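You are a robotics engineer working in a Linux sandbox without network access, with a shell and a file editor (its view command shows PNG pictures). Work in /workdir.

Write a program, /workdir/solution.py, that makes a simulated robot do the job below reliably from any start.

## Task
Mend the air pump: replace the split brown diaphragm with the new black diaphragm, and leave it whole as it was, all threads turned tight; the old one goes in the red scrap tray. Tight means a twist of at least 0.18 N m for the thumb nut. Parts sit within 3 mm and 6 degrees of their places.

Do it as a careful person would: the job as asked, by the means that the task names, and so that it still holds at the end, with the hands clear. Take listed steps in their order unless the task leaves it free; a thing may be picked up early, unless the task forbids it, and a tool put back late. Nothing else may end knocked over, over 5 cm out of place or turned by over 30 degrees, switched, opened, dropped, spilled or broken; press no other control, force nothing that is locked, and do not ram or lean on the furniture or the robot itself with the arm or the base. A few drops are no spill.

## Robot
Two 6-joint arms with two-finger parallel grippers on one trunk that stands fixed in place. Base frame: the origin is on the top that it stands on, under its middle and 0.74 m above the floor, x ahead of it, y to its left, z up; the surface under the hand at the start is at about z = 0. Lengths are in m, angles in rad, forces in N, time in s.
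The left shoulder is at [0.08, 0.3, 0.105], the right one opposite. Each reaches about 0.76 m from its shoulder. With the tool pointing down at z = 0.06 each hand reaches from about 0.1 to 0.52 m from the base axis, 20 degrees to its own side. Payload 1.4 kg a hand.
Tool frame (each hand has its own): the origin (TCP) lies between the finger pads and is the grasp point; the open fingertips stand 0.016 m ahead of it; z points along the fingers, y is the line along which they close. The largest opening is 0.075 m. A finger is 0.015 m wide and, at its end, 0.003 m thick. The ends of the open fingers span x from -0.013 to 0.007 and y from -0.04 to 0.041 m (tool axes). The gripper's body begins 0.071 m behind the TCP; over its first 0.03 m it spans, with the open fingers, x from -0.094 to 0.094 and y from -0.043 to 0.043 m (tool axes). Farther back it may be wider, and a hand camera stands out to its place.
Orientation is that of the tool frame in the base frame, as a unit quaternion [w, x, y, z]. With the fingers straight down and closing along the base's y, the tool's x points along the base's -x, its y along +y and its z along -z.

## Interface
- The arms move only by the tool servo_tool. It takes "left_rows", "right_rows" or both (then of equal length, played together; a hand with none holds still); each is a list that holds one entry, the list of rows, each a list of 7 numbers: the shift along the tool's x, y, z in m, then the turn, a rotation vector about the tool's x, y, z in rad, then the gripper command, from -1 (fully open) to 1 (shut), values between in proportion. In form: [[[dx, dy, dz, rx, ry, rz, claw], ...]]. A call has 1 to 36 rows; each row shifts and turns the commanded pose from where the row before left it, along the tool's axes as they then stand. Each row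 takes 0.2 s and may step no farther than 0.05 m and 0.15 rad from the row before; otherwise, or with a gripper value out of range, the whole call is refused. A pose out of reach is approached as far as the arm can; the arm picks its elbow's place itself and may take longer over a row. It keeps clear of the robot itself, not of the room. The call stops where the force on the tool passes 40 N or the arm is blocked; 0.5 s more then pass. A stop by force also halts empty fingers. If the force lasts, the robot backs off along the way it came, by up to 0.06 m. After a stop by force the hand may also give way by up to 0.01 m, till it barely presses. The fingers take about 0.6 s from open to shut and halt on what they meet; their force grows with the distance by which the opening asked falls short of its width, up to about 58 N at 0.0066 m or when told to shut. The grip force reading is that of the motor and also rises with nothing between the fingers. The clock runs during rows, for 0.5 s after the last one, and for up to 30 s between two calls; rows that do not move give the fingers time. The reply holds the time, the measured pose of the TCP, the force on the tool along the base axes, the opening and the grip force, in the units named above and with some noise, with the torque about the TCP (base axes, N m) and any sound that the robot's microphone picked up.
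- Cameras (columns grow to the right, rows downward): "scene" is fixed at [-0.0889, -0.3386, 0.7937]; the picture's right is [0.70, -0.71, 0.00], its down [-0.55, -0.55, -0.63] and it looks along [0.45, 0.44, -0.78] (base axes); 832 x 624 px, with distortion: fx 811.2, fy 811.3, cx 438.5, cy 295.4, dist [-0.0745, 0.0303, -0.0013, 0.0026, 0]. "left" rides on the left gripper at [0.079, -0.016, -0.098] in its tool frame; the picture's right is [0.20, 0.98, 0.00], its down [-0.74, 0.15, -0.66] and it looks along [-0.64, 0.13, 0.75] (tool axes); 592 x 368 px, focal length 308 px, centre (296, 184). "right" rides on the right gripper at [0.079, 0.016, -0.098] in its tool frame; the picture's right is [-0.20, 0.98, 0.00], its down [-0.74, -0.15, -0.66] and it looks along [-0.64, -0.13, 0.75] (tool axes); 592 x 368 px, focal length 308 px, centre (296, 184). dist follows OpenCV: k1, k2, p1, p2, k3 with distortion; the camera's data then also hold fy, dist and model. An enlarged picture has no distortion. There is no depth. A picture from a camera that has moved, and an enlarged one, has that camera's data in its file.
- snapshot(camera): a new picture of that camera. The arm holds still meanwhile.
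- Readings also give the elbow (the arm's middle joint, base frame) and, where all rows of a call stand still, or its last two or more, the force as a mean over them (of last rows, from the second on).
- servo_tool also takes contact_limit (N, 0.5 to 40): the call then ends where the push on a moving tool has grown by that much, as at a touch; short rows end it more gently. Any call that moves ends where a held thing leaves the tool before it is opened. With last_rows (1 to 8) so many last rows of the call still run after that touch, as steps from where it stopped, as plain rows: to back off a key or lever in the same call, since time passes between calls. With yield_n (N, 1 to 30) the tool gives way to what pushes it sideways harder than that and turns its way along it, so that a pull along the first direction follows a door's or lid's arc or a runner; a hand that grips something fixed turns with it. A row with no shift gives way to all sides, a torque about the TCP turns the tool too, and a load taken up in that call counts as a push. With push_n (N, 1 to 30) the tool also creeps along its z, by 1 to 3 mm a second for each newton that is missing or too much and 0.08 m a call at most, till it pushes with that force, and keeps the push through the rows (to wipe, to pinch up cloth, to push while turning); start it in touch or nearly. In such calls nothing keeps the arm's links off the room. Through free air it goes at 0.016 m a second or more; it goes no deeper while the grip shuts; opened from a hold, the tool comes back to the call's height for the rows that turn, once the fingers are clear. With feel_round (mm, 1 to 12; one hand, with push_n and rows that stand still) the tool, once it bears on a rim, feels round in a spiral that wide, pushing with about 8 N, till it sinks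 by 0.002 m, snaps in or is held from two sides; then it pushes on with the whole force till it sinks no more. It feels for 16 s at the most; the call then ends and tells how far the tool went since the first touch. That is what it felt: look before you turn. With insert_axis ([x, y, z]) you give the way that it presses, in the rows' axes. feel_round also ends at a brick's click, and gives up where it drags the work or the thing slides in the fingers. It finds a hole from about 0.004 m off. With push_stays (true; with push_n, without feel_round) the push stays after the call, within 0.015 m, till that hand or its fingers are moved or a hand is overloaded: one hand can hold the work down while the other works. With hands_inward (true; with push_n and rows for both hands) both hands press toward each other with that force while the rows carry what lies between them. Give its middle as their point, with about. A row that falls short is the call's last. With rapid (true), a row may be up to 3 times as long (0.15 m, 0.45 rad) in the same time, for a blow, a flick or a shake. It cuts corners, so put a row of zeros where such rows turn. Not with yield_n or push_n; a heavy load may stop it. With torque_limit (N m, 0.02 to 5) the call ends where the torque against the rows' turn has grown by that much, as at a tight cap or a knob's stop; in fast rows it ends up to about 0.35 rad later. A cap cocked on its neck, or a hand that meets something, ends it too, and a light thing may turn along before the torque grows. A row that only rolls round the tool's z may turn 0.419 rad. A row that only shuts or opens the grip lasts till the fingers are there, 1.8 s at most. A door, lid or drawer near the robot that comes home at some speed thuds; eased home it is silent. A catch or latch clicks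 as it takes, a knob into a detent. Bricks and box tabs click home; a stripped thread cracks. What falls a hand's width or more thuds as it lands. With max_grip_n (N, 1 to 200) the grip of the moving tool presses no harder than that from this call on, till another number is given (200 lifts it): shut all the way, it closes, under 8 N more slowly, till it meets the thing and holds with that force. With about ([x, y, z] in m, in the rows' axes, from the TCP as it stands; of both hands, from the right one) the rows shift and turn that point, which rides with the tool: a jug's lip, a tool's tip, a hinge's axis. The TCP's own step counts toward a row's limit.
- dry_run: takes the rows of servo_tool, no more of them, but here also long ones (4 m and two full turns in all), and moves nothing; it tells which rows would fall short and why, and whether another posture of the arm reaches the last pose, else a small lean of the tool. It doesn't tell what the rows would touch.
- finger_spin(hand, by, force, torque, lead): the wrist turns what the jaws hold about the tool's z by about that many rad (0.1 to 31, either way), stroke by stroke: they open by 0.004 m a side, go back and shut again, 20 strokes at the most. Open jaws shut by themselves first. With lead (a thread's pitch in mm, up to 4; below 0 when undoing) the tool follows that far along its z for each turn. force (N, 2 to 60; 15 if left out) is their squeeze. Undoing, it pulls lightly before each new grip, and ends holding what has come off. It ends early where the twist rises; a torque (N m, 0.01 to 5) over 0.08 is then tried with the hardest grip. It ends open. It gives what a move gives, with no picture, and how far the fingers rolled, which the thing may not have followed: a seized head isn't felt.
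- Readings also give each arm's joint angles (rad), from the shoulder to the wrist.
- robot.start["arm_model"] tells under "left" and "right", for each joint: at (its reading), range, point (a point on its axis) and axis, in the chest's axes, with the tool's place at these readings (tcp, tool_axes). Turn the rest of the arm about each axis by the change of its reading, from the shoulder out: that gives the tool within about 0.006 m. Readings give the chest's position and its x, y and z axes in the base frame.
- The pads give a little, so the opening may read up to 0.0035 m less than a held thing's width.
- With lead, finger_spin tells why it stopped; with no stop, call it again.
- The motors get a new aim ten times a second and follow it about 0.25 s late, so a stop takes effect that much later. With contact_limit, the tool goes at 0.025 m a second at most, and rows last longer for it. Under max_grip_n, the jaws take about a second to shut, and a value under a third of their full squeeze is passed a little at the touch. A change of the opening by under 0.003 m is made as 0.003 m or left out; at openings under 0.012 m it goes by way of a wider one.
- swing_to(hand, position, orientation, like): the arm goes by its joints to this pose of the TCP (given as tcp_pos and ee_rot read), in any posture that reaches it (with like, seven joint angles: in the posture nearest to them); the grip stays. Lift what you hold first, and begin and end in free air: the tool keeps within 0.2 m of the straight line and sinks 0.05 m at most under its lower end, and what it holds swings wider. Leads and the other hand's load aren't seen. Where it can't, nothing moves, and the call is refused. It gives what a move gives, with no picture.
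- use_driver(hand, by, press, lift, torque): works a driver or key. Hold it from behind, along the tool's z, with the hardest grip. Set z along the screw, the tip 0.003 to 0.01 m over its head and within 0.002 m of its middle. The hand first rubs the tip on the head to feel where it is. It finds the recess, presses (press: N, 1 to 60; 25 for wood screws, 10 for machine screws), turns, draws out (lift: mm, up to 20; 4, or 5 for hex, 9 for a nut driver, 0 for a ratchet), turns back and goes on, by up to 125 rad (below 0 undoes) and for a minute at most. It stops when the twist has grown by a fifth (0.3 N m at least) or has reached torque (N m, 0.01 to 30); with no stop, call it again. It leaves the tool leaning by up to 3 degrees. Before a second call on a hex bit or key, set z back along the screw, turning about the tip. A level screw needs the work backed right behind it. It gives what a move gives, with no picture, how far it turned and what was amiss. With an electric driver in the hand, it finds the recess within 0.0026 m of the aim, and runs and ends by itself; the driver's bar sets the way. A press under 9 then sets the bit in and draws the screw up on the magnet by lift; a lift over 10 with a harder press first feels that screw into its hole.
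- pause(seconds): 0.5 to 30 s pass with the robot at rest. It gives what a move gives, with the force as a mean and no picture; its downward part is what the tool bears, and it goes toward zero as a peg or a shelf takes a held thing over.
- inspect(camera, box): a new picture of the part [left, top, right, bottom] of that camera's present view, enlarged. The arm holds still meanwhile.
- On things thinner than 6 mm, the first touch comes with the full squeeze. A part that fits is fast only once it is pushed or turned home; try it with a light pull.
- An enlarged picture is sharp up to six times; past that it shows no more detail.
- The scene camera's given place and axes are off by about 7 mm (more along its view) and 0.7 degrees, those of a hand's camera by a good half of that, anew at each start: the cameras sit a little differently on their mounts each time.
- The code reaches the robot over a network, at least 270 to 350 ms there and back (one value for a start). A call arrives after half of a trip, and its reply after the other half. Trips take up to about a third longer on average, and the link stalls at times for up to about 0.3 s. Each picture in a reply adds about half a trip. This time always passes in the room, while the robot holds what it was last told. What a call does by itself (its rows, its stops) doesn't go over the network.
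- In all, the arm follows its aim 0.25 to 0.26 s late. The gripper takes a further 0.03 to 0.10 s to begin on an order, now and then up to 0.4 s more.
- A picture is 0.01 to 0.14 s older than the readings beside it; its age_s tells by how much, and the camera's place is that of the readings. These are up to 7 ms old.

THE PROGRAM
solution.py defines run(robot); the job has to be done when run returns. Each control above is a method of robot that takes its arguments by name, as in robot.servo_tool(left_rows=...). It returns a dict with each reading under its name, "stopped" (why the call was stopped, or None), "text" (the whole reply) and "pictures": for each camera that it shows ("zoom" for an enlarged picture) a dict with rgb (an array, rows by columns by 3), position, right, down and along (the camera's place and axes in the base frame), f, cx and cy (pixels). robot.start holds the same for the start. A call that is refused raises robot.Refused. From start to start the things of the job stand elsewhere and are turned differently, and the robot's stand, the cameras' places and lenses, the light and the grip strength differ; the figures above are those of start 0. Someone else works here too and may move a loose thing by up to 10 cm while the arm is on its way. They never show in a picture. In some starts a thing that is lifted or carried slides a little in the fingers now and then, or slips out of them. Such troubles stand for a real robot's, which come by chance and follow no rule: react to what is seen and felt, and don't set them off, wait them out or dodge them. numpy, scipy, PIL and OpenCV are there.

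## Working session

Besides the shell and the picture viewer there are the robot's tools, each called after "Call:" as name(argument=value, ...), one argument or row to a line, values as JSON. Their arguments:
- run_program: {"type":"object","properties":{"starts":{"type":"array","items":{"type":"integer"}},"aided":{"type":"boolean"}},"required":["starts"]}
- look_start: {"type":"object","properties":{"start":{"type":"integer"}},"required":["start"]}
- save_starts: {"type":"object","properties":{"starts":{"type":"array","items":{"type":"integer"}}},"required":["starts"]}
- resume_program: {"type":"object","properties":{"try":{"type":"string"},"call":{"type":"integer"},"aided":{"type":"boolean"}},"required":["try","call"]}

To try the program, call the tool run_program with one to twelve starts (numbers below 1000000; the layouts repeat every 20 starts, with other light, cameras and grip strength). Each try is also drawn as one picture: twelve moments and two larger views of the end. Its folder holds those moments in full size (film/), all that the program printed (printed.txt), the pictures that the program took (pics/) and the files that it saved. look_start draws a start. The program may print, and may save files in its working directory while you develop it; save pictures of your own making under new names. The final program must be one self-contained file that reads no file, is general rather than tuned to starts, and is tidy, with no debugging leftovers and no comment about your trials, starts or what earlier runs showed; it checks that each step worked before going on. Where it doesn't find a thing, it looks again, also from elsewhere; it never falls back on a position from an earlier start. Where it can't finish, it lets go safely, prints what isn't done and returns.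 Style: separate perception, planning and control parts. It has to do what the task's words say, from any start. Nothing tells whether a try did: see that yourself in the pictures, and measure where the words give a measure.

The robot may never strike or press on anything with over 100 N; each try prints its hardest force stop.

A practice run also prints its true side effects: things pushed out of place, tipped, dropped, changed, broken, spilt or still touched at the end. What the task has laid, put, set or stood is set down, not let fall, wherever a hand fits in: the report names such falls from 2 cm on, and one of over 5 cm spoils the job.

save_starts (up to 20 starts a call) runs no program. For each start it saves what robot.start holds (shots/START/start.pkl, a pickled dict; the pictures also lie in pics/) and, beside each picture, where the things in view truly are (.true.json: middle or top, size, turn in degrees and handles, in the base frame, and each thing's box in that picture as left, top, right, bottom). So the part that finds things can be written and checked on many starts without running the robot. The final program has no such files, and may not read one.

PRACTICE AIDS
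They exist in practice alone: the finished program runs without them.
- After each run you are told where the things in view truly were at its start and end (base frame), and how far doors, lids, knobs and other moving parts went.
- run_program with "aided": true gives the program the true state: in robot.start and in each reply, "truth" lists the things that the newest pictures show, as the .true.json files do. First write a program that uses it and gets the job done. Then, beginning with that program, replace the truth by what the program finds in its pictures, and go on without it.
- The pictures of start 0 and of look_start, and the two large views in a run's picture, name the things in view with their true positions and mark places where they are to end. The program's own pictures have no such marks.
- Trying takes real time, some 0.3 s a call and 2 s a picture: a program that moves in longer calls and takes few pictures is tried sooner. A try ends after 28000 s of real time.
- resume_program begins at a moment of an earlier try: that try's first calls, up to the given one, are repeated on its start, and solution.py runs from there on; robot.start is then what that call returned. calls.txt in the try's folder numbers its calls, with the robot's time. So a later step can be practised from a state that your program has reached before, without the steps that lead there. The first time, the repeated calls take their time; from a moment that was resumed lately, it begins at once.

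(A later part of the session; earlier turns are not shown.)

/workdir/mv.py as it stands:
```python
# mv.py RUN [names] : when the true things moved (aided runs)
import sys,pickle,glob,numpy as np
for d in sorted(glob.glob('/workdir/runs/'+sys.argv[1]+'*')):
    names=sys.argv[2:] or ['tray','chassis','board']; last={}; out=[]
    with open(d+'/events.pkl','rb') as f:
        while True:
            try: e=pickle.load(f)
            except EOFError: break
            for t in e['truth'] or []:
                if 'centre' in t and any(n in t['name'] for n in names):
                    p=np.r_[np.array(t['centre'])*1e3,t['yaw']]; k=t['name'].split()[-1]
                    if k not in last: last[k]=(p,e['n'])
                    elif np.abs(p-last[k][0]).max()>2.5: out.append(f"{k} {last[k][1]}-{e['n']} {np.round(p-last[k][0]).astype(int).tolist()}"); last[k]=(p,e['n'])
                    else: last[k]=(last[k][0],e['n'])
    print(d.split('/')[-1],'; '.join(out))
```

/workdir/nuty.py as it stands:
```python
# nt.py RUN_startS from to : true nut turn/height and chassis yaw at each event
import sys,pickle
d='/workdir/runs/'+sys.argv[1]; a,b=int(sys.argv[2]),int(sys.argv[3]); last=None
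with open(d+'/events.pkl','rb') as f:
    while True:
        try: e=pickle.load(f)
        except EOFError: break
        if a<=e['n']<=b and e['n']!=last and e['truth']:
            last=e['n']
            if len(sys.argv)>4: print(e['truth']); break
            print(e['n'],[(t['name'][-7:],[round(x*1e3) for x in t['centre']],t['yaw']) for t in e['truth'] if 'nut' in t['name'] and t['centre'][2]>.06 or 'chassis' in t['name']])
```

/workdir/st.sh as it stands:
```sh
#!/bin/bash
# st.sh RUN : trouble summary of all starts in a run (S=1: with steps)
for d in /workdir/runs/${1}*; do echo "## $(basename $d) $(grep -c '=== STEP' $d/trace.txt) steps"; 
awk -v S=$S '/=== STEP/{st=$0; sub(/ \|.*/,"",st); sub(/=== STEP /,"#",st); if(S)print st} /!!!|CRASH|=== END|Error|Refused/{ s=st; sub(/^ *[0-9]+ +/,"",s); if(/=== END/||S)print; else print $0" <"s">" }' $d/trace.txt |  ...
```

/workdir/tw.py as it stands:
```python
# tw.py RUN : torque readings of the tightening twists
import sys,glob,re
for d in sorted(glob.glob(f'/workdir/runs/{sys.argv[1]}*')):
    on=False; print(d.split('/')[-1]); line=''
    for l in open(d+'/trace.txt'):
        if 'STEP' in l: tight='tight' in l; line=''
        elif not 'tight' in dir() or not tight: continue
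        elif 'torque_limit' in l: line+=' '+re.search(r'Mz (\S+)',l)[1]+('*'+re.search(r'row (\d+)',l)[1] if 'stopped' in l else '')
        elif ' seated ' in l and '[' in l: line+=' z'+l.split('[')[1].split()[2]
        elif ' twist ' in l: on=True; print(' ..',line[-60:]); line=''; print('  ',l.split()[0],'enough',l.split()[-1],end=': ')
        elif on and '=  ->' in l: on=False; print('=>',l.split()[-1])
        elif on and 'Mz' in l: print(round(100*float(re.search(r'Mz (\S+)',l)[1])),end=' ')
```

Call:
run_program(
  starts=[42,49,50,54,55,56,59,53,45,52,47,40],
  aided=true,
)

```text
start 42: the program ran to its end; ended at 1417 s after 801 calls; force stops 0; side effects: none; picture: runs/055_start42/film.png
truly, at the start (base frame, m): air pump chassis middle [0.35, 0.086, 0.043], turned -98.0 degrees; air pump cover middle [0.35, 0.086, 0.049], turned -98.0 degrees; new black diaphragm middle [0.257, 0.3, 0.022], turned -3.0 degrees; thumb nut middle [0.36, 0.151, 0.075], turned -98.0 degrees; thumb nut middle [0.341, 0.021, 0.075], turned -98.0 degrees; scrap top [0.258, -0.116, 0.013], turned -88.0 degrees; grey project board middle [0.31, 0.101, 0.005], turned -88.0 degrees; red scrap tray middle [0.258, -0.116, 0.02], turned -88.0 degrees; air pump leaflet middle [0.588, 0.095, 0.133], turned -90.0 degrees; orange towel middle [0.389, 0.569, 0.022], its own corners [[0.479, 0.58, 0.003], [0.396, 0.669, 0.003], [0.305, 0.68, 0.022], [0.308, 0.441, 0.005]], 30% lying open; cream laundry basket middle [0.54, -0.635, 0.045], turned 90.0 degrees; teal t-shirt middle [0.544, -0.658, 0.046], its own corners (two of the hem, then the upper outer ends) [[0.662, -0.655, 0.007], [0.533, -0.676, 0.005], [0.63, -0.528, 0.006], [0.622, -0.722, 0.005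]], the middle of its top edge [0.428, -0.627, 0.007], 13% lying open
truly, at the end (base frame, m): air pump chassis middle [0.342, 0.083, 0.043], turned -95.0 degrees; air pump cover middle [0.344, 0.084, 0.049], turned -95.0 degrees; thumb nut middle [0.348, 0.149, 0.075], turned -77.0 degrees; thumb nut middle [0.337, 0.018, 0.075], turned -77.0 degrees; orange towel middle [0.389, 0.569, 0.022], its own corners [[0.479, 0.58, 0.003], [0.396, 0.669, 0.003], [0.305, 0.68, 0.022], [0.308, 0.441, 0.005]], 30% lying open; folded teal t-shirt middle [0.129, -0.669, 0.029], turned -89.0 degrees; folded teal t-shirt middle [0.146, -0.664, 0.009], turned -91.0 degrees; red scrap tray middle [0.258, -0.116, 0.02], turned -88.0 degrees; cream laundry basket middle [0.54, -0.635, 0.045], turned 90.0 degrees; teal t-shirt middle [0.544, -0.658, 0.046], its own corners (two of the hem, then the upper outer ends) [[0.662, -0.655, 0.007], [0.533, -0.676, 0.005], [0.63, -0.528, 0.006], [0.622, -0.722, 0.005]], the middle of its top edge [0.428, -0.627, 0.007], 13% lying open; grey project board middle [0.31, 0.101, 0.005], turned -88.0 degrees

start 49: the program ran to its end; ended at 1608 s after 842 calls; force stops 0; side effects: none; picture: runs/055_start49/film.png
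truly, at the start (base frame, m): air pump chassis middle [0.386, 0.132, 0.043], turned -109.0 degrees; air pump cover middle [0.386, 0.132, 0.049], turned -109.0 degrees; new black diaphragm middle [0.278, 0.131, 0.022], turned -99.0 degrees; thumb nut middle [0.407, 0.194, 0.075], turned -109.0 degrees; thumb nut middle [0.365, 0.07, 0.075], turned -109.0 degrees; scrap top [0.305, -0.188, 0.013], turned 21.0 degrees; orange towel middle [0.439, 0.419, 0.022], its own corners [[0.529, 0.43, 0.003], [0.446, 0.519, 0.003], [0.355, 0.53, 0.022], [0.358, 0.291, 0.005]], 30% lying open; red scrap tray middle [0.305, -0.188, 0.02], turned 21.0 degrees; grey project board middle [0.365, -0.032, 0.005], turned -89.0 degrees; air pump leaflet middle [0.634, -0.114, 0.133], turned -88.0 degrees
truly, at the end (base frame, m): air pump chassis middle [0.385, 0.132, 0.043], turned -109.0 degrees; air pump cover middle [0.386, 0.132, 0.049], turned -109.0 degrees; thumb nut middle [0.407, 0.194, 0.075], turned 40.0 degrees; thumb nut middle [0.364, 0.07, 0.075], turned 100.0 degrees; split brown diaphragm middle [0.305, -0.187, 0.026], turned -8.0 degrees; scrap top [0.305, -0.188, 0.013], turned 21.0 degrees; orange towel middle [0.439, 0.419, 0.022], its own corners [[0.529, 0.43, 0.003], [0.446, 0.519, 0.003], [0.355, 0.53, 0.022], [0.358, 0.291, 0.005]], 30% lying open; red scrap tray middle [0.305, -0.188, 0.02], turned 21.0 degrees; folded teal t-shirt middle [0.179, -0.819, 0.029], turned -89.0 degrees; folded teal t-shirt middle [0.196, -0.814, 0.009], turned -91.0 degrees

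start 50: the program ran to its end; ended at 1346 s after 739 calls; force stops 0; side effects: none; picture: runs/055_start50/film.png
truly, at the start (base frame, m): air pump chassis middle [0.281, 0.063, 0.043], turned -94.0 degrees; air pump cover middle [0.281, 0.063, 0.049], turned -94.0 degrees; new black diaphragm middle [0.365, 0.276, 0.022], turned -116.0 degrees; thumb nut middle [0.286, 0.129, 0.075], turned -94.0 degrees; thumb nut middle [0.276, -0.003, 0.075], turned -94.0 degrees; red scrap tray middle [0.312, -0.163, 0.02], turned -88.0 degrees; orange towel middle [0.439, 0.519, 0.022], its own corners [[0.529, 0.53, 0.003], [0.446, 0.619, 0.003], [0.355, 0.63, 0.022], [0.358, 0.391, 0.005]], 30% lying open; grey project board middle [0.366, 0.053, 0.005], turned -88.0 degrees; air pump leaflet middle [0.641, 0.017, 0.133], turned -91.0 degrees; cream laundry basket middle [0.59, -0.685, 0.045], turned 90.0 degrees
truly, at the end (base frame, m): air pump chassis middle [0.28, 0.063, 0.043], turned -94.0 degrees; air pump cover middle [0.281, 0.063, 0.049], turned -94.0 degrees; thumb nut middle [0.285, 0.129, 0.075], turned -47.0 degrees; thumb nut middle [0.275, -0.003, 0.075], turned -19.0 degrees; split brown diaphragm middle [0.313, -0.162, 0.026], turned 2.0 degrees; scrap top [0.312, -0.163, 0.013], turned -88.0 degrees; orange towel middle [0.439, 0.519, 0.022], its own corners [[0.529, 0.53, 0.003], [0.446, 0.619, 0.003], [0.355, 0.63, 0.022], [0.358, 0.391, 0.005]], 30% lying open; folded teal t-shirt middle [0.179, -0.719, 0.029], turned -89.0 degrees; folded teal t-shirt middle [0.196, -0.714, 0.009], turned -91.0 degrees; red scrap tray middle [0.312, -0.163, 0.02], turned -88.0 degrees

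start 54: the program ran to its end; ended at 1489 s after 809 calls; force stops 0; side effects: none; picture: runs/055_start54/film.png
truly, at the start (base frame, m): air pump chassis middle [0.281, 0.095, 0.043], turned -94.0 degrees; air pump cover middle [0.281, 0.095, 0.049], turned -94.0 degrees; new black diaphragm middle [0.197, 0.262, 0.022], turned 57.0 degrees; thumb nut middle [0.286, 0.161, 0.075], turned -94.0 degrees; thumb nut middle [0.277, 0.03, 0.075], turned -94.0 degrees; scrap top [0.25, -0.115, 0.013], turned -89.0 degrees; air pump leaflet middle [0.582, 0.153, 0.133], turned -87.0 degrees; grey project board middle [0.308, 0.1, 0.005], turned -89.0 degrees; red scrap tray middle [0.25, -0.115, 0.02], turned -89.0 degrees; orange towel middle [0.389, 0.569, 0.022], its own corners [[0.479, 0.58, 0.003], [0.396, 0.669, 0.003], [0.305, 0.68, 0.022], [0.308, 0.441, 0.005]], 30% lying open; cream laundry basket middle [0.54, -0.635, 0.045], turned 90.0 degrees; teal t-shirt middle [0.544, -0.658, 0.046], its own corners (two of the hem, then the upper outer ends) [[0.662, -0.655, 0.007], [0.533, -0.676, 0.005], [0.63, -0.528, 0.006], [0.622, -0.722, 0.005]], the middle of its top edge [0.428, -0.627, 0.007], 13% lying open
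truly, at the end (base frame, m): air pump chassis middle [0.284, 0.096, 0.043], turned -95.0 degrees; air pump cover middle [0.285, 0.096, 0.049], turned -96.0 degrees; thumb nut middle [0.29, 0.161, 0.075], turned -70.0 degrees; thumb nut middle [0.278, 0.03, 0.075], turned 3.0 degrees; split brown diaphragm middle [0.253, -0.113, 0.026], turned 1.0 degrees; scrap top [0.25, -0.115, 0.013], turned -89.0 degrees; orange towel middle [0.389, 0.569, 0.022], its own corners [[0.479, 0.58, 0.003], [0.396, 0.669, 0.003], [0.305, 0.68, 0.022], [0.308, 0.441, 0.005]], 30% lying open; folded teal t-shirt middle [0.129, -0.669, 0.029], turned -89.0 degrees; folded teal t-shirt middle [0.146, -0.664, 0.009], turned -91.0 degrees; red scrap tray middle [0.25, -0.115, 0.02], turned -89.0 degrees; cream laundry basket middle [0.54, -0.635, 0.045], turned 90.0 degrees; grey project board middle [0.308, 0.1, 0.005], turned -89.0 degrees; teal t-shirt middle [0.544, -0.658, 0.046], its own corners (two of the hem, then the upper outer ends) [[0.662, -0.655, 0.007], [0.533, -0.676, 0.005], [0.63, -0.528, 0.006], [0.622, -0.722, 0.005]], the middle of its top edge [0.428, -0.627, 0.007], 13% lying open

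start 55: the program ran to its end; ended at 1303 s after 733 calls; force stops 0; side effects: none; picture: runs/055_start55/film.png
truly, at the start (base frame, m): air pump chassis middle [0.284, 0.029, 0.043], turned -108.0 degrees; air pump cover middle [0.284, 0.029, 0.049], turned -108.0 degrees; new black diaphragm middle [0.274, 0.278, 0.022], turned -151.0 degrees; thumb nut middle [0.305, 0.091, 0.075], turned -108.0 degrees; thumb nut middle [0.263, -0.034, 0.075], turned -108.0 degrees; scrap top [0.26, -0.115, 0.013], turned -90.0 degrees; grey project board middle [0.32, 0.1, 0.005], turned -90.0 degrees; red scrap tray middle [0.26, -0.115, 0.02], turned -90.0 degrees; orange towel middle [0.389, 0.569, 0.022], its own corners [[0.479, 0.58, 0.003], [0.396, 0.669, 0.003], [0.305, 0.68, 0.022], [0.308, 0.441, 0.005]], 30% lying open; air pump leaflet middle [0.577, 0.027, 0.133], turned -90.0 degrees; cream laundry basket middle [0.54, -0.635, 0.045], turned 90.0 degrees; teal t-shirt middle [0.544, -0.658, 0.046], its own corners (two of the hem, then the upper outer ends) [[0.662, -0.655, 0.007], [0.533, -0.676, 0.005], [0.63, -0.528, 0.006], [0.622, -0.722, 0.005]], the middle of its top edge [0.428, -0.627, 0.007], 13% lying open
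truly, at the end (base frame, m): air pump chassis middle [0.282, 0.03, 0.043], turned -109.0 degrees; air pump cover middle [0.281, 0.031, 0.049], turned -109.0 degrees; thumb nut middle [0.304, 0.093, 0.075], turned -108.0 degrees; thumb nut middle [0.261, -0.032, 0.075], turned 100.0 degrees; split brown diaphragm middle [0.262, -0.114, 0.026], turned -135.0 degrees; scrap top [0.26, -0.115, 0.013], turned -90.0 degrees; orange towel middle [0.389, 0.569, 0.022], its own corners [[0.479, 0.58, 0.003], [0.396, 0.669, 0.003], [0.305, 0.68, 0.022], [0.308, 0.441, 0.005]], 30% lying open; folded teal t-shirt middle [0.129, -0.669, 0.029], turned -89.0 degrees; folded teal t-shirt middle [0.146, -0.664, 0.009], turned -91.0 degrees; red scrap tray middle [0.26, -0.115, 0.02], turned -90.0 degrees; cream laundry basket middle [0.54, -0.635, 0.045], turned 90.0 degrees; teal t-shirt middle [0.544, -0.658, 0.046], its own corners (two of the hem, then the upper outer ends) [[0.662, -0.655, 0.007], [0.533, -0.676, 0.005], [0.63, -0.528, 0.006], [0.622, -0.722, 0.005]], the middle of its top edge [0.428, -0.627, 0.007], 13% lying open; grey project board middle [0.32, 0.1, 0.005], turned -90.0 degrees

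start 56: the program ran to its end; ended at 1493 s after 800 calls; force stops 0; side effects: none; picture: runs/055_start56/film.png
truly, at the start (base frame, m): air pump chassis middle [0.303, 0.057, 0.043], turned -136.0 degrees; air pump cover middle [0.303, 0.057, 0.049], turned -136.0 degrees; new black diaphragm middle [0.237, 0.281, 0.022], turned 68.0 degrees; thumb nut middle [0.351, 0.103, 0.075], turned -136.0 degrees; thumb nut middle [0.256, 0.011, 0.075], turned -136.0 degrees; scrap top [0.243, -0.14, 0.013], turned -91.0 degrees; red scrap tray middle [0.243, -0.14, 0.02], turned -91.0 degrees; grey project board middle [0.305, 0.074, 0.005], turned -91.0 degrees; orange towel middle [0.389, 0.569, 0.022], its own corners [[0.479, 0.58, 0.003], [0.396, 0.669, 0.003], [0.305, 0.68, 0.022], [0.308, 0.441, 0.005]], 30% lying open; air pump leaflet middle [0.58, 0.048, 0.133], turned -88.0 degrees; cream laundry basket middle [0.54, -0.635, 0.045], turned 90.0 degrees; teal t-shirt middle [0.544, -0.658, 0.046], its own corners (two of the hem, then the upper outer ends) [[0.662, -0.655, 0.007], [0.533, -0.676, 0.005], [0.63, -0.528, 0.006], [0.622, -0.722, 0.005]], the middle of its top edge [0.428, -0.627, 0.007], 13% lying open
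truly, at the end (base frame, m): air pump chassis middle [0.307, 0.055, 0.043], turned -132.0 degrees; air pump cover middle [0.308, 0.055, 0.049], turned -132.0 degrees; thumb nut middle [0.351, 0.104, 0.075], turned 68.0 degrees; thumb nut middle [0.263, 0.006, 0.075], turned 166.0 degrees; split brown diaphragm middle [0.243, -0.138, 0.026], turned -136.0 degrees; scrap top [0.243, -0.14, 0.013], turned -91.0 degrees; orange towel middle [0.389, 0.569, 0.022], its own corners [[0.479, 0.58, 0.003], [0.396, 0.669, 0.003], [0.305, 0.68, 0.022], [0.308, 0.441, 0.005]], 30% lying open; red scrap tray middle [0.243, -0.14, 0.02], turned -91.0 degrees; folded teal t-shirt middle [0.129, -0.669, 0.029], turned -89.0 degrees; folded teal t-shirt middle [0.146, -0.664, 0.009], turned -91.0 degrees; cream laundry basket middle [0.54, -0.635, 0.045], turned 90.0 degrees; teal t-shirt middle [0.544, -0.658, 0.046], its own corners (two of the hem, then the upper outer ends) [[0.662, -0.655, 0.007], [0.533, -0.676, 0.005], [0.63, -0.528, 0.006], [0.622, -0.722, 0.005]], the middle of its top edge [0.428, -0.627, 0.007], 13% lying open; grey project board middle [0.306, 0.074, 0.005], turned -91.0 degrees

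start 59: the program ran to its end; ended at 652 s after 260 calls; force stops 0; side effects: none; picture: runs/055_start59/film.png
truly, at the start (base frame, m): air pump chassis middle [0.314, -0.209, 0.043], turned -32.0 degrees; air pump cover middle [0.314, -0.209, 0.049], turned -32.0 degrees; new black diaphragm middle [0.25, 0.045, 0.022], turned 38.0 degrees; thumb nut middle [0.259, -0.174, 0.075], turned -32.0 degrees; thumb nut middle [0.37, -0.245, 0.075], turned -32.0 degrees; scrap top [0.261, -0.416, 0.013], turned -88.0 degrees; orange towel middle [0.389, 0.269, 0.022], its own corners [[0.479, 0.28, 0.003], [0.396, 0.369, 0.003], [0.305, 0.38, 0.022], [0.308, 0.141, 0.005]], 30% lying open; grey project board middle [0.313, -0.199, 0.005], turned -88.0 degrees; air pump leaflet middle [0.583, -0.185, 0.133], turned -91.0 degrees; red scrap tray middle [0.261, -0.416, 0.02], turned -88.0 degrees
truly, at the end (base frame, m): air pump chassis middle [0.315, -0.208, 0.043], turned -33.0 degrees; air pump cover middle [0.315, -0.208, 0.049], turned -33.0 degrees; new black diaphragm middle [0.25, 0.045, 0.022], turned 38.0 degrees; thumb nut middle [0.008, -0.058, 0.013], turned 124.0 degrees; thumb nut middle [0.37, -0.244, 0.075], turned -33.0 degrees; scrap top [0.261, -0.416, 0.013], turned -88.0 degrees; red scrap tray middle [0.261, -0.416, 0.02], turned -88.0 degrees; orange towel middle [0.389, 0.269, 0.022], its own corners [[0.479, 0.28, 0.003], [0.396, 0.369, 0.003], [0.305, 0.38, 0.022], [0.308, 0.141, 0.005]], 30% lying open; grey project board middle [0.313, -0.199, 0.005], turned -88.0 degrees

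start 53: the program ran to its end; ended at 1553 s after 848 calls; force stops 0; side effects: none; picture: runs/055_start53/film.png
truly, at the start (base frame, m): air pump chassis middle [0.232, 0.058, 0.043], turned -112.0 degrees; air pump cover middle [0.232, 0.058, 0.049], turned -112.0 degrees; new black diaphragm middle [0.144, 0.306, 0.01], turned -122.0 degrees; thumb nut middle [0.256, 0.119, 0.075], turned -112.0 degrees; thumb nut middle [0.207, -0.003, 0.075], turned -112.0 degrees; scrap top [0.239, -0.111, 0.013], turned -93.0 degrees; grey project board middle [0.31, 0.101, 0.005], turned -93.0 degrees; air pump leaflet middle [0.585, 0.1, 0.133], turned -90.0 degrees; red scrap tray middle [0.239, -0.111, 0.02], turned -93.0 degrees; orange towel middle [0.389, 0.569, 0.022], its own corners [[0.479, 0.58, 0.003], [0.396, 0.669, 0.003], [0.305, 0.68, 0.022], [0.308, 0.441, 0.005]], 30% lying open; cream laundry basket middle [0.54, -0.635, 0.045], turned 90.0 degrees; teal t-shirt middle [0.544, -0.658, 0.046], its own corners (two of the hem, then the upper outer ends) [[0.662, -0.655, 0.007], [0.533, -0.676, 0.005], [0.63, -0.528, 0.006], [0.622, -0.722, 0.005]], the middle of its top edge [0.428, -0.627, 0.007], 13% lying open
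truly, at the end (base frame, m): air pump chassis middle [0.232, 0.057, 0.043], turned -113.0 degrees; air pump cover middle [0.232, 0.056, 0.049], turned -113.0 degrees; thumb nut middle [0.258, 0.118, 0.075], turned 69.0 degrees; thumb nut middle [0.206, -0.004, 0.075], turned 93.0 degrees; split brown diaphragm middle [0.238, -0.11, 0.026], turned -3.0 degrees; scrap top [0.239, -0.111, 0.013], turned -93.0 degrees; orange towel middle [0.389, 0.569, 0.022], its own corners [[0.479, 0.58, 0.003], [0.396, 0.669, 0.003], [0.305, 0.68, 0.022], [0.308, 0.441, 0.005]], 30% lying open; folded teal t-shirt middle [0.129, -0.669, 0.029], turned -89.0 degrees; folded teal t-shirt middle [0.146, -0.664, 0.009], turned -91.0 degrees; red scrap tray middle [0.239, -0.111, 0.02], turned -93.0 degrees; cream laundry basket middle [0.54, -0.635, 0.045], turned 90.0 degrees; grey project board middle [0.31, 0.101, 0.005], turned -93.0 degrees; teal t-shirt middle [0.544, -0.658, 0.046], its own corners (two of the hem, then the upper outer ends) [[0.662, -0.655, 0.007], [0.533, -0.676, 0.005], [0.63, -0.528, 0.006], [0.622, -0.722, 0.005]], the middle of its top edge [0.428, -0.627, 0.007], 13% lying open

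start 45: the program ran to its end; ended at 1814 s after 988 calls; force stops 0; side effects: none; picture: runs/055_start45/film.png
truly, at the start (base frame, m): air pump chassis middle [0.351, 0.107, 0.043], turned -33.0 degrees; air pump cover middle [0.351, 0.107, 0.049], turned -33.0 degrees; new black diaphragm middle [0.163, 0.25, 0.018], turned 80.0 degrees; thumb nut middle [0.295, 0.143, 0.075], turned -33.0 degrees; thumb nut middle [0.406, 0.071, 0.075], turned -33.0 degrees; grey project board middle [0.32, 0.1, 0.005], turned -90.0 degrees; red scrap tray middle [0.26, -0.115, 0.02], turned -90.0 degrees; air pump leaflet middle [0.584, 0.097, 0.133], turned -89.0 degrees; orange towel middle [0.389, 0.569, 0.022], its own corners [[0.479, 0.58, 0.003], [0.396, 0.669, 0.003], [0.305, 0.68, 0.022], [0.308, 0.441, 0.005]], 30% lying open; cream laundry basket middle [0.54, -0.635, 0.045], turned 90.0 degrees; teal t-shirt middle [0.544, -0.658, 0.046], its own corners (two of the hem, then the upper outer ends) [[0.662, -0.655, 0.007], [0.533, -0.676, 0.005], [0.63, -0.528, 0.006], [0.622, -0.722, 0.005]], the middle of its top edge [0.428, -0.627, 0.007], 13% lying open
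truly, at the end (base frame, m): air pump chassis middle [0.352, 0.106, 0.043], turned -34.0 degrees; air pump cover middle [0.352, 0.106, 0.049], turned -34.0 degrees; thumb nut middle [0.298, 0.143, 0.075], turned -173.0 degrees; thumb nut middle [0.407, 0.069, 0.075], turned 2.0 degrees; split brown diaphragm middle [0.261, -0.114, 0.026], turned 120.0 degrees; scrap top [0.26, -0.115, 0.013], turned -90.0 degrees; orange towel middle [0.389, 0.569, 0.022], its own corners [[0.479, 0.58, 0.003], [0.396, 0.669, 0.003], [0.305, 0.68, 0.022], [0.308, 0.441, 0.005]], 30% lying open; folded teal t-shirt middle [0.129, -0.669, 0.029], turned -89.0 degrees; folded teal t-shirt middle [0.146, -0.664, 0.009], turned -91.0 degrees; red scrap tray middle [0.26, -0.115, 0.02], turned -90.0 degrees; cream laundry basket middle [0.54, -0.635, 0.045], turned 90.0 degrees; teal t-shirt middle [0.544, -0.658, 0.046], its own corners (two of the hem, then the upper outer ends) [[0.662, -0.655, 0.007], [0.533, -0.676, 0.005], [0.63, -0.528, 0.006], [0.622, -0.722, 0.005]], the middle of its top edge [0.428, -0.627, 0.007], 13% lying open; grey project board middle [0.32, 0.1, 0.005], turned -90.0 degrees

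start 52: the program ran to its end; ended at 1316 s after 773 calls; force stops 0; side effects: none; picture: runs/055_start52/film.png
truly, at the start (base frame, m): air pump chassis middle [0.357, -0.276, 0.043], turned -61.0 degrees; air pump cover middle [0.357, -0.276, 0.049], turned -61.0 degrees; new black diaphragm middle [0.255, -0.049, 0.022], turned -4.0 degrees; thumb nut middle [0.325, -0.219, 0.075], turned -61.0 degrees; thumb nut middle [0.389, -0.334, 0.075], turned -61.0 degrees; scrap top [0.291, -0.438, 0.013], turned -91.0 degrees; orange towel middle [0.439, 0.269, 0.022], its own corners [[0.529, 0.28, 0.003], [0.446, 0.369, 0.003], [0.355, 0.38, 0.022], [0.358, 0.141, 0.005]], 30% lying open; grey project board middle [0.354, -0.224, 0.005], turned -91.0 degrees; red scrap tray middle [0.291, -0.438, 0.02], turned -91.0 degrees; air pump leaflet middle [0.632, -0.148, 0.133], turned -86.0 degrees
truly, at the end (base frame, m): air pump chassis middle [0.354, -0.278, 0.043], turned -62.0 degrees; air pump cover middle [0.354, -0.277, 0.049], turned -62.0 degrees; thumb nut middle [0.324, -0.219, 0.075], turned -57.0 degrees; thumb nut middle [0.385, -0.336, 0.075], turned -49.0 degrees; split brown diaphragm middle [0.291, -0.437, 0.026], turned 14.0 degrees; scrap top [0.291, -0.438, 0.013], turned -91.0 degrees; red scrap tray middle [0.291, -0.438, 0.02], turned -91.0 degrees; orange towel middle [0.439, 0.269, 0.022], its own corners [[0.529, 0.28, 0.003], [0.446, 0.369, 0.003], [0.355, 0.38, 0.022], [0.358, 0.141, 0.005]], 30% lying open; grey project board middle [0.354, -0.224, 0.005], turned -91.0 degrees

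start 47: the program ran to its end; ended at 1471 s after 760 calls; force stops 0; side effects: none; picture: runs/055_start47/film.png
truly, at the start (base frame, m): air pump chassis middle [0.384, 0.034, 0.043], turned -84.0 degrees; air pump cover middle [0.384, 0.034, 0.049], turned -84.0 degrees; new black diaphragm middle [0.254, 0.218, 0.022], turned -142.0 degrees; thumb nut middle [0.377, 0.1, 0.075], turned -84.0 degrees; thumb nut middle [0.391, -0.031, 0.075], turned -84.0 degrees; scrap top [0.298, -0.133, 0.013], turned 169.0 degrees; red scrap tray middle [0.298, -0.133, 0.02], turned 169.0 degrees; orange towel middle [0.439, 0.519, 0.022], its own corners [[0.529, 0.53, 0.003], [0.446, 0.619, 0.003], [0.355, 0.63, 0.022], [0.358, 0.391, 0.005]], 30% lying open; air pump leaflet middle [0.639, 0.131, 0.133], turned -89.0 degrees; grey project board middle [0.371, 0.024, 0.005], turned -91.0 degrees; cream laundry basket middle [0.59, -0.685, 0.045], turned 90.0 degrees
truly, at the end (base frame, m): air pump chassis middle [0.385, 0.034, 0.043], turned -86.0 degrees; air pump cover middle [0.386, 0.034, 0.049], turned -86.0 degrees; thumb nut middle [0.38, 0.1, 0.075], turned -145.0 degrees; thumb nut middle [0.39, -0.032, 0.075], turned -74.0 degrees; split brown diaphragm middle [0.298, -0.134, 0.026], turned 17.0 degrees; scrap top [0.298, -0.133, 0.013], turned 169.0 degrees; orange towel middle [0.439, 0.519, 0.022], its own corners [[0.529, 0.53, 0.003], [0.446, 0.619, 0.003], [0.355, 0.63, 0.022], [0.358, 0.391, 0.005]], 30% lying open; folded teal t-shirt middle [0.179, -0.719, 0.029], turned -89.0 degrees; folded teal t-shirt middle [0.196, -0.714, 0.009], turned -91.0 degrees; red scrap tray middle [0.298, -0.133, 0.02], turned 169.0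 degrees

start 40: the program ran to its end; ended at 1641 s after 899 calls; force stops 0; side effects: none; picture: runs/055_start40/film.png
truly, at the start (base frame, m): air pump chassis middle [0.308, 0.07, 0.043], turned -110.0 degrees; air pump cover middle [0.308, 0.07, 0.049], turned -110.0 degrees; new black diaphragm middle [0.266, 0.217, 0.022], turned -105.0 degrees; thumb nut middle [0.33, 0.132, 0.075], turned -110.0 degrees; thumb nut middle [0.285, 0.008, 0.075], turned -110.0 degrees; scrap top [0.29, -0.181, 0.013], turned -92.0 degrees; red scrap tray middle [0.29, -0.181, 0.02], turned -92.0 degrees; orange towel middle [0.439, 0.519, 0.022], its own corners [[0.529, 0.53, 0.003], [0.446, 0.619, 0.003], [0.355, 0.63, 0.022], [0.358, 0.391, 0.005]], 30% lying open; grey project board middle [0.358, 0.032, 0.005], turned -92.0 degrees; air pump leaflet middle [0.638, 0.029, 0.133], turned -93.0 degrees; cream laundry basket middle [0.59, -0.685, 0.045], turned 90.0 degrees
truly, at the end (base frame, m): air pump chassis middle [0.306, 0.07, 0.043], turned -110.0 degrees; air pump cover middle [0.307, 0.071, 0.049], turned -110.0 degrees; thumb nut middle [0.329, 0.132, 0.075], turned -113.0 degrees; thumb nut middle [0.283, 0.008, 0.075], turned 102.0 degrees; split brown diaphragm middle [0.29, -0.169, 0.026], turned -2.0 degrees; scrap top [0.29, -0.181, 0.013], turned -92.0 degrees; orange towel middle [0.439, 0.519, 0.022], its own corners [[0.529, 0.53, 0.003], [0.446, 0.619, 0.003], [0.355, 0.63, 0.022], [0.358, 0.391, 0.005]], 30% lying open; folded teal t-shirt middle [0.179, -0.719, 0.029], turned -89.0 degrees; folded teal t-shirt middle [0.196, -0.714, 0.009], turned -91.0 degrees; red scrap tray middle [0.29, -0.181, 0.02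], turned -92.0 degrees
```

```bash
cd /workdir && mv nt.py nuty.py && rm -rf __pycache__/nt.* && grep -c tests_stood solution.py
./st.sh 055; python3 mv.py 055
```

```text
0
## 055_start40 22 steps
 171 new diaphragm has moved. <#5 take off thumb nut 1>
 409 new diaphragm is not to be seen where it was. <#11 fit new diaphragm>
 460 new diaphragm does not go onto its pins. <#13 fit new diaphragm>
 733 thumb nut 2 does not go onto its pins. <#18 screw on and tighten thumb nut 2>
 771 thumb nut 2 does not go onto its pins. <#19 screw on and tighten thumb nut 2>
 899 === END DONE real 2013s cpu 187s sim 1641s
## 055_start42 16 steps
 801 === END DONE real 1761s cpu 143s sim 1416s
## 055_start45 17 steps
 988 === END DONE real 2267s cpu 184s sim 1814s
## 055_start47 16 steps
 760 === END DONE real 1763s cpu 143s sim 1471s
## 055_start49 22 steps
 379 new diaphragm has moved. <#9 put old diaphragm in scrap tray>
 402 old diaphragm is not to be seen where it was. <#11 put old diaphragm in scrap tray>
 685 thumb nut 2 has slipped out of left hand. <#18 screw on and tighten thumb nut 2>
 842 === END DONE real 1896s cpu 170s sim 1608s
## 055_start50 17 steps
 465 left hand was held up (stopped in row 1 (left hand): held thing left tool; commanded pose is now measured one). <#13 screw on and tighten thumb n
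 739 === END DONE real 1606s cpu 131s sim 1346s
## 055_start52 16 steps
 773 === END DONE real 1656s cpu 122s sim 1316s
## 055_start53 18 steps
 848 === END DONE real 1869s cpu 195s sim 1553s
## 055_start54 19 steps
 315 new diaphragm has moved. <#7 take off cover>
 421 new diaphragm has slipped out of left hand. <#11 fit new diaphragm>
 809 === END DONE real 1814s cpu 184s sim 1488s
## 055_start55 16 steps
 733 === END DONE real 1560s cpu 129s sim 1303s
## 055_start56 18 steps
 272 thumb nut 2 has slipped out of left hand. <#6 take off thumb nut 2>
 800 === END DONE real 1843s cpu 162s sim 1493s
## 055_start59 16 steps
 158 thumb nut 1 is not to be seen where it was. <#5 take off thumb nut 1>
 217 right hand does not get to its place. <#6 find thumb nut 1>
 218 right hand was held up (it fell short). <#7 find thumb nut 1>
 220 right hand was held up (it fell short). <#8 find thumb nut 1>
 230 right hand was held up (it fell short). <#9 find thumb nut 1>
 231 right hand was held up (it fell short). <#10 find thumb nut 1>
 235 right hand was held up (it fell short). <#11 find thumb nut 1>
 236 right hand was held up (it fell short). <#12 find thumb nut 1>
 246 right hand was held up (it fell short). <#13 find thumb nut 1>
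 247 right hand was held up (it fell short). <#14 find thumb nut 1>
 258 right hand was held up (it fell short). <#15 find thumb nut 1>
 259 right hand was held up (it fell short). <#15 find thumb nut 1>
 260 === END UNDONE find thumb nut 1 real 728s cpu 111s sim 652s
055_start40 
055_start42 chassis 59-73 [-8, -2, 0, 5]
055_start45 
055_start47 
055_start49 
055_start50 
055_start52 chassis 689-696 [-3, -2, 0, -1]
055_start53 
055_start54 chassis 696-698 [3, 1, 0, -1]
055_start55 
055_start56 chassis 303-308 [2, -4, 3, 4]; chassis 308-315 [1, 1, -3, 1]
055_start59 
```

```bash
cd /workdir && python3 tw.py 055 | grep -v '^ \.\.' | cut -c1-120; python3 hs.py 4
```

```text
055_start40
   677 enough 0.339999: -6 11 16 20 19 27 34 34 0 => 0.34
   877 enough 0.35: 8 19 24 29 34 40 43 -4 => 0.4
055_start42
   642 enough 0.339999: 1 15 21 26 31 35 41 -1 => 0.35
   779 enough 0.35: 2 13 26 26 35 37 43 8 => 0.37
055_start45
   770 enough 0.37: 0 14 11 15 14 17 13 9 15 16 18 15 1 => 0.16
   797 enough 0.37: -2 16 18 18 16 21 21 21 24 18 23 24 0 => 0.23
   816 enough 0.37: -3 22 19 24 22 27 22 31 27 29 28 30 0 => 0.28
   835 enough 0.37: 1 28 24 38 32 42 40 -1 => 0.4
   965 enough 0.35: 3 20 24 29 35 36 42 7 => 0.36
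055_start47
   598 enough 0.35: -3 21 20 25 28 33 38 42 6 => 0.38
   736 enough 0.35: 2 22 22 19 32 33 44 45 12 => 0.44
055_start49
   667 enough 0.35: -2 29 33 42 40 5 => 0.4
   823 enough 0.345: 6 27 38 38 5 => 0.38
055_start50
   594 enough 0.37: -1 15 22 28 28 33 37 39 43 5 => 0.39
   720 enough 0.365: 5 33 37 39 -1 => 0.37
055_start52
   627 enough 0.35: -2 28 33 41 47 2 => 0.41
   754 enough 0.36: 5 26 33 37 42 6 => 0.37
055_start53
   699 enough 0.35: -3 18 25 27 32 37 41 6 => 0.37
   829 enough 0.365: 3 32 43 48 14 => 0.43
055_start54
   659 enough 0.35: -3 25 27 24 27 20 22 22 29 35 38 36 1 => 0.36
   790 enough 0.36: 1 38 42 8 => 0.38
055_start55
   583 enough 0.35: -8 23 26 29 28 38 43 3 => 0.38
   715 enough 0.345: 6 37 41 4 => 0.37
055_start56
   655 enough 0.35: -1 24 32 34 53 38 3 => 0.38
   778 enough 0.37: -5 32 36 34 34 38 45 3 => 0.38
055_start59
4 ok 29s picks 7 
```

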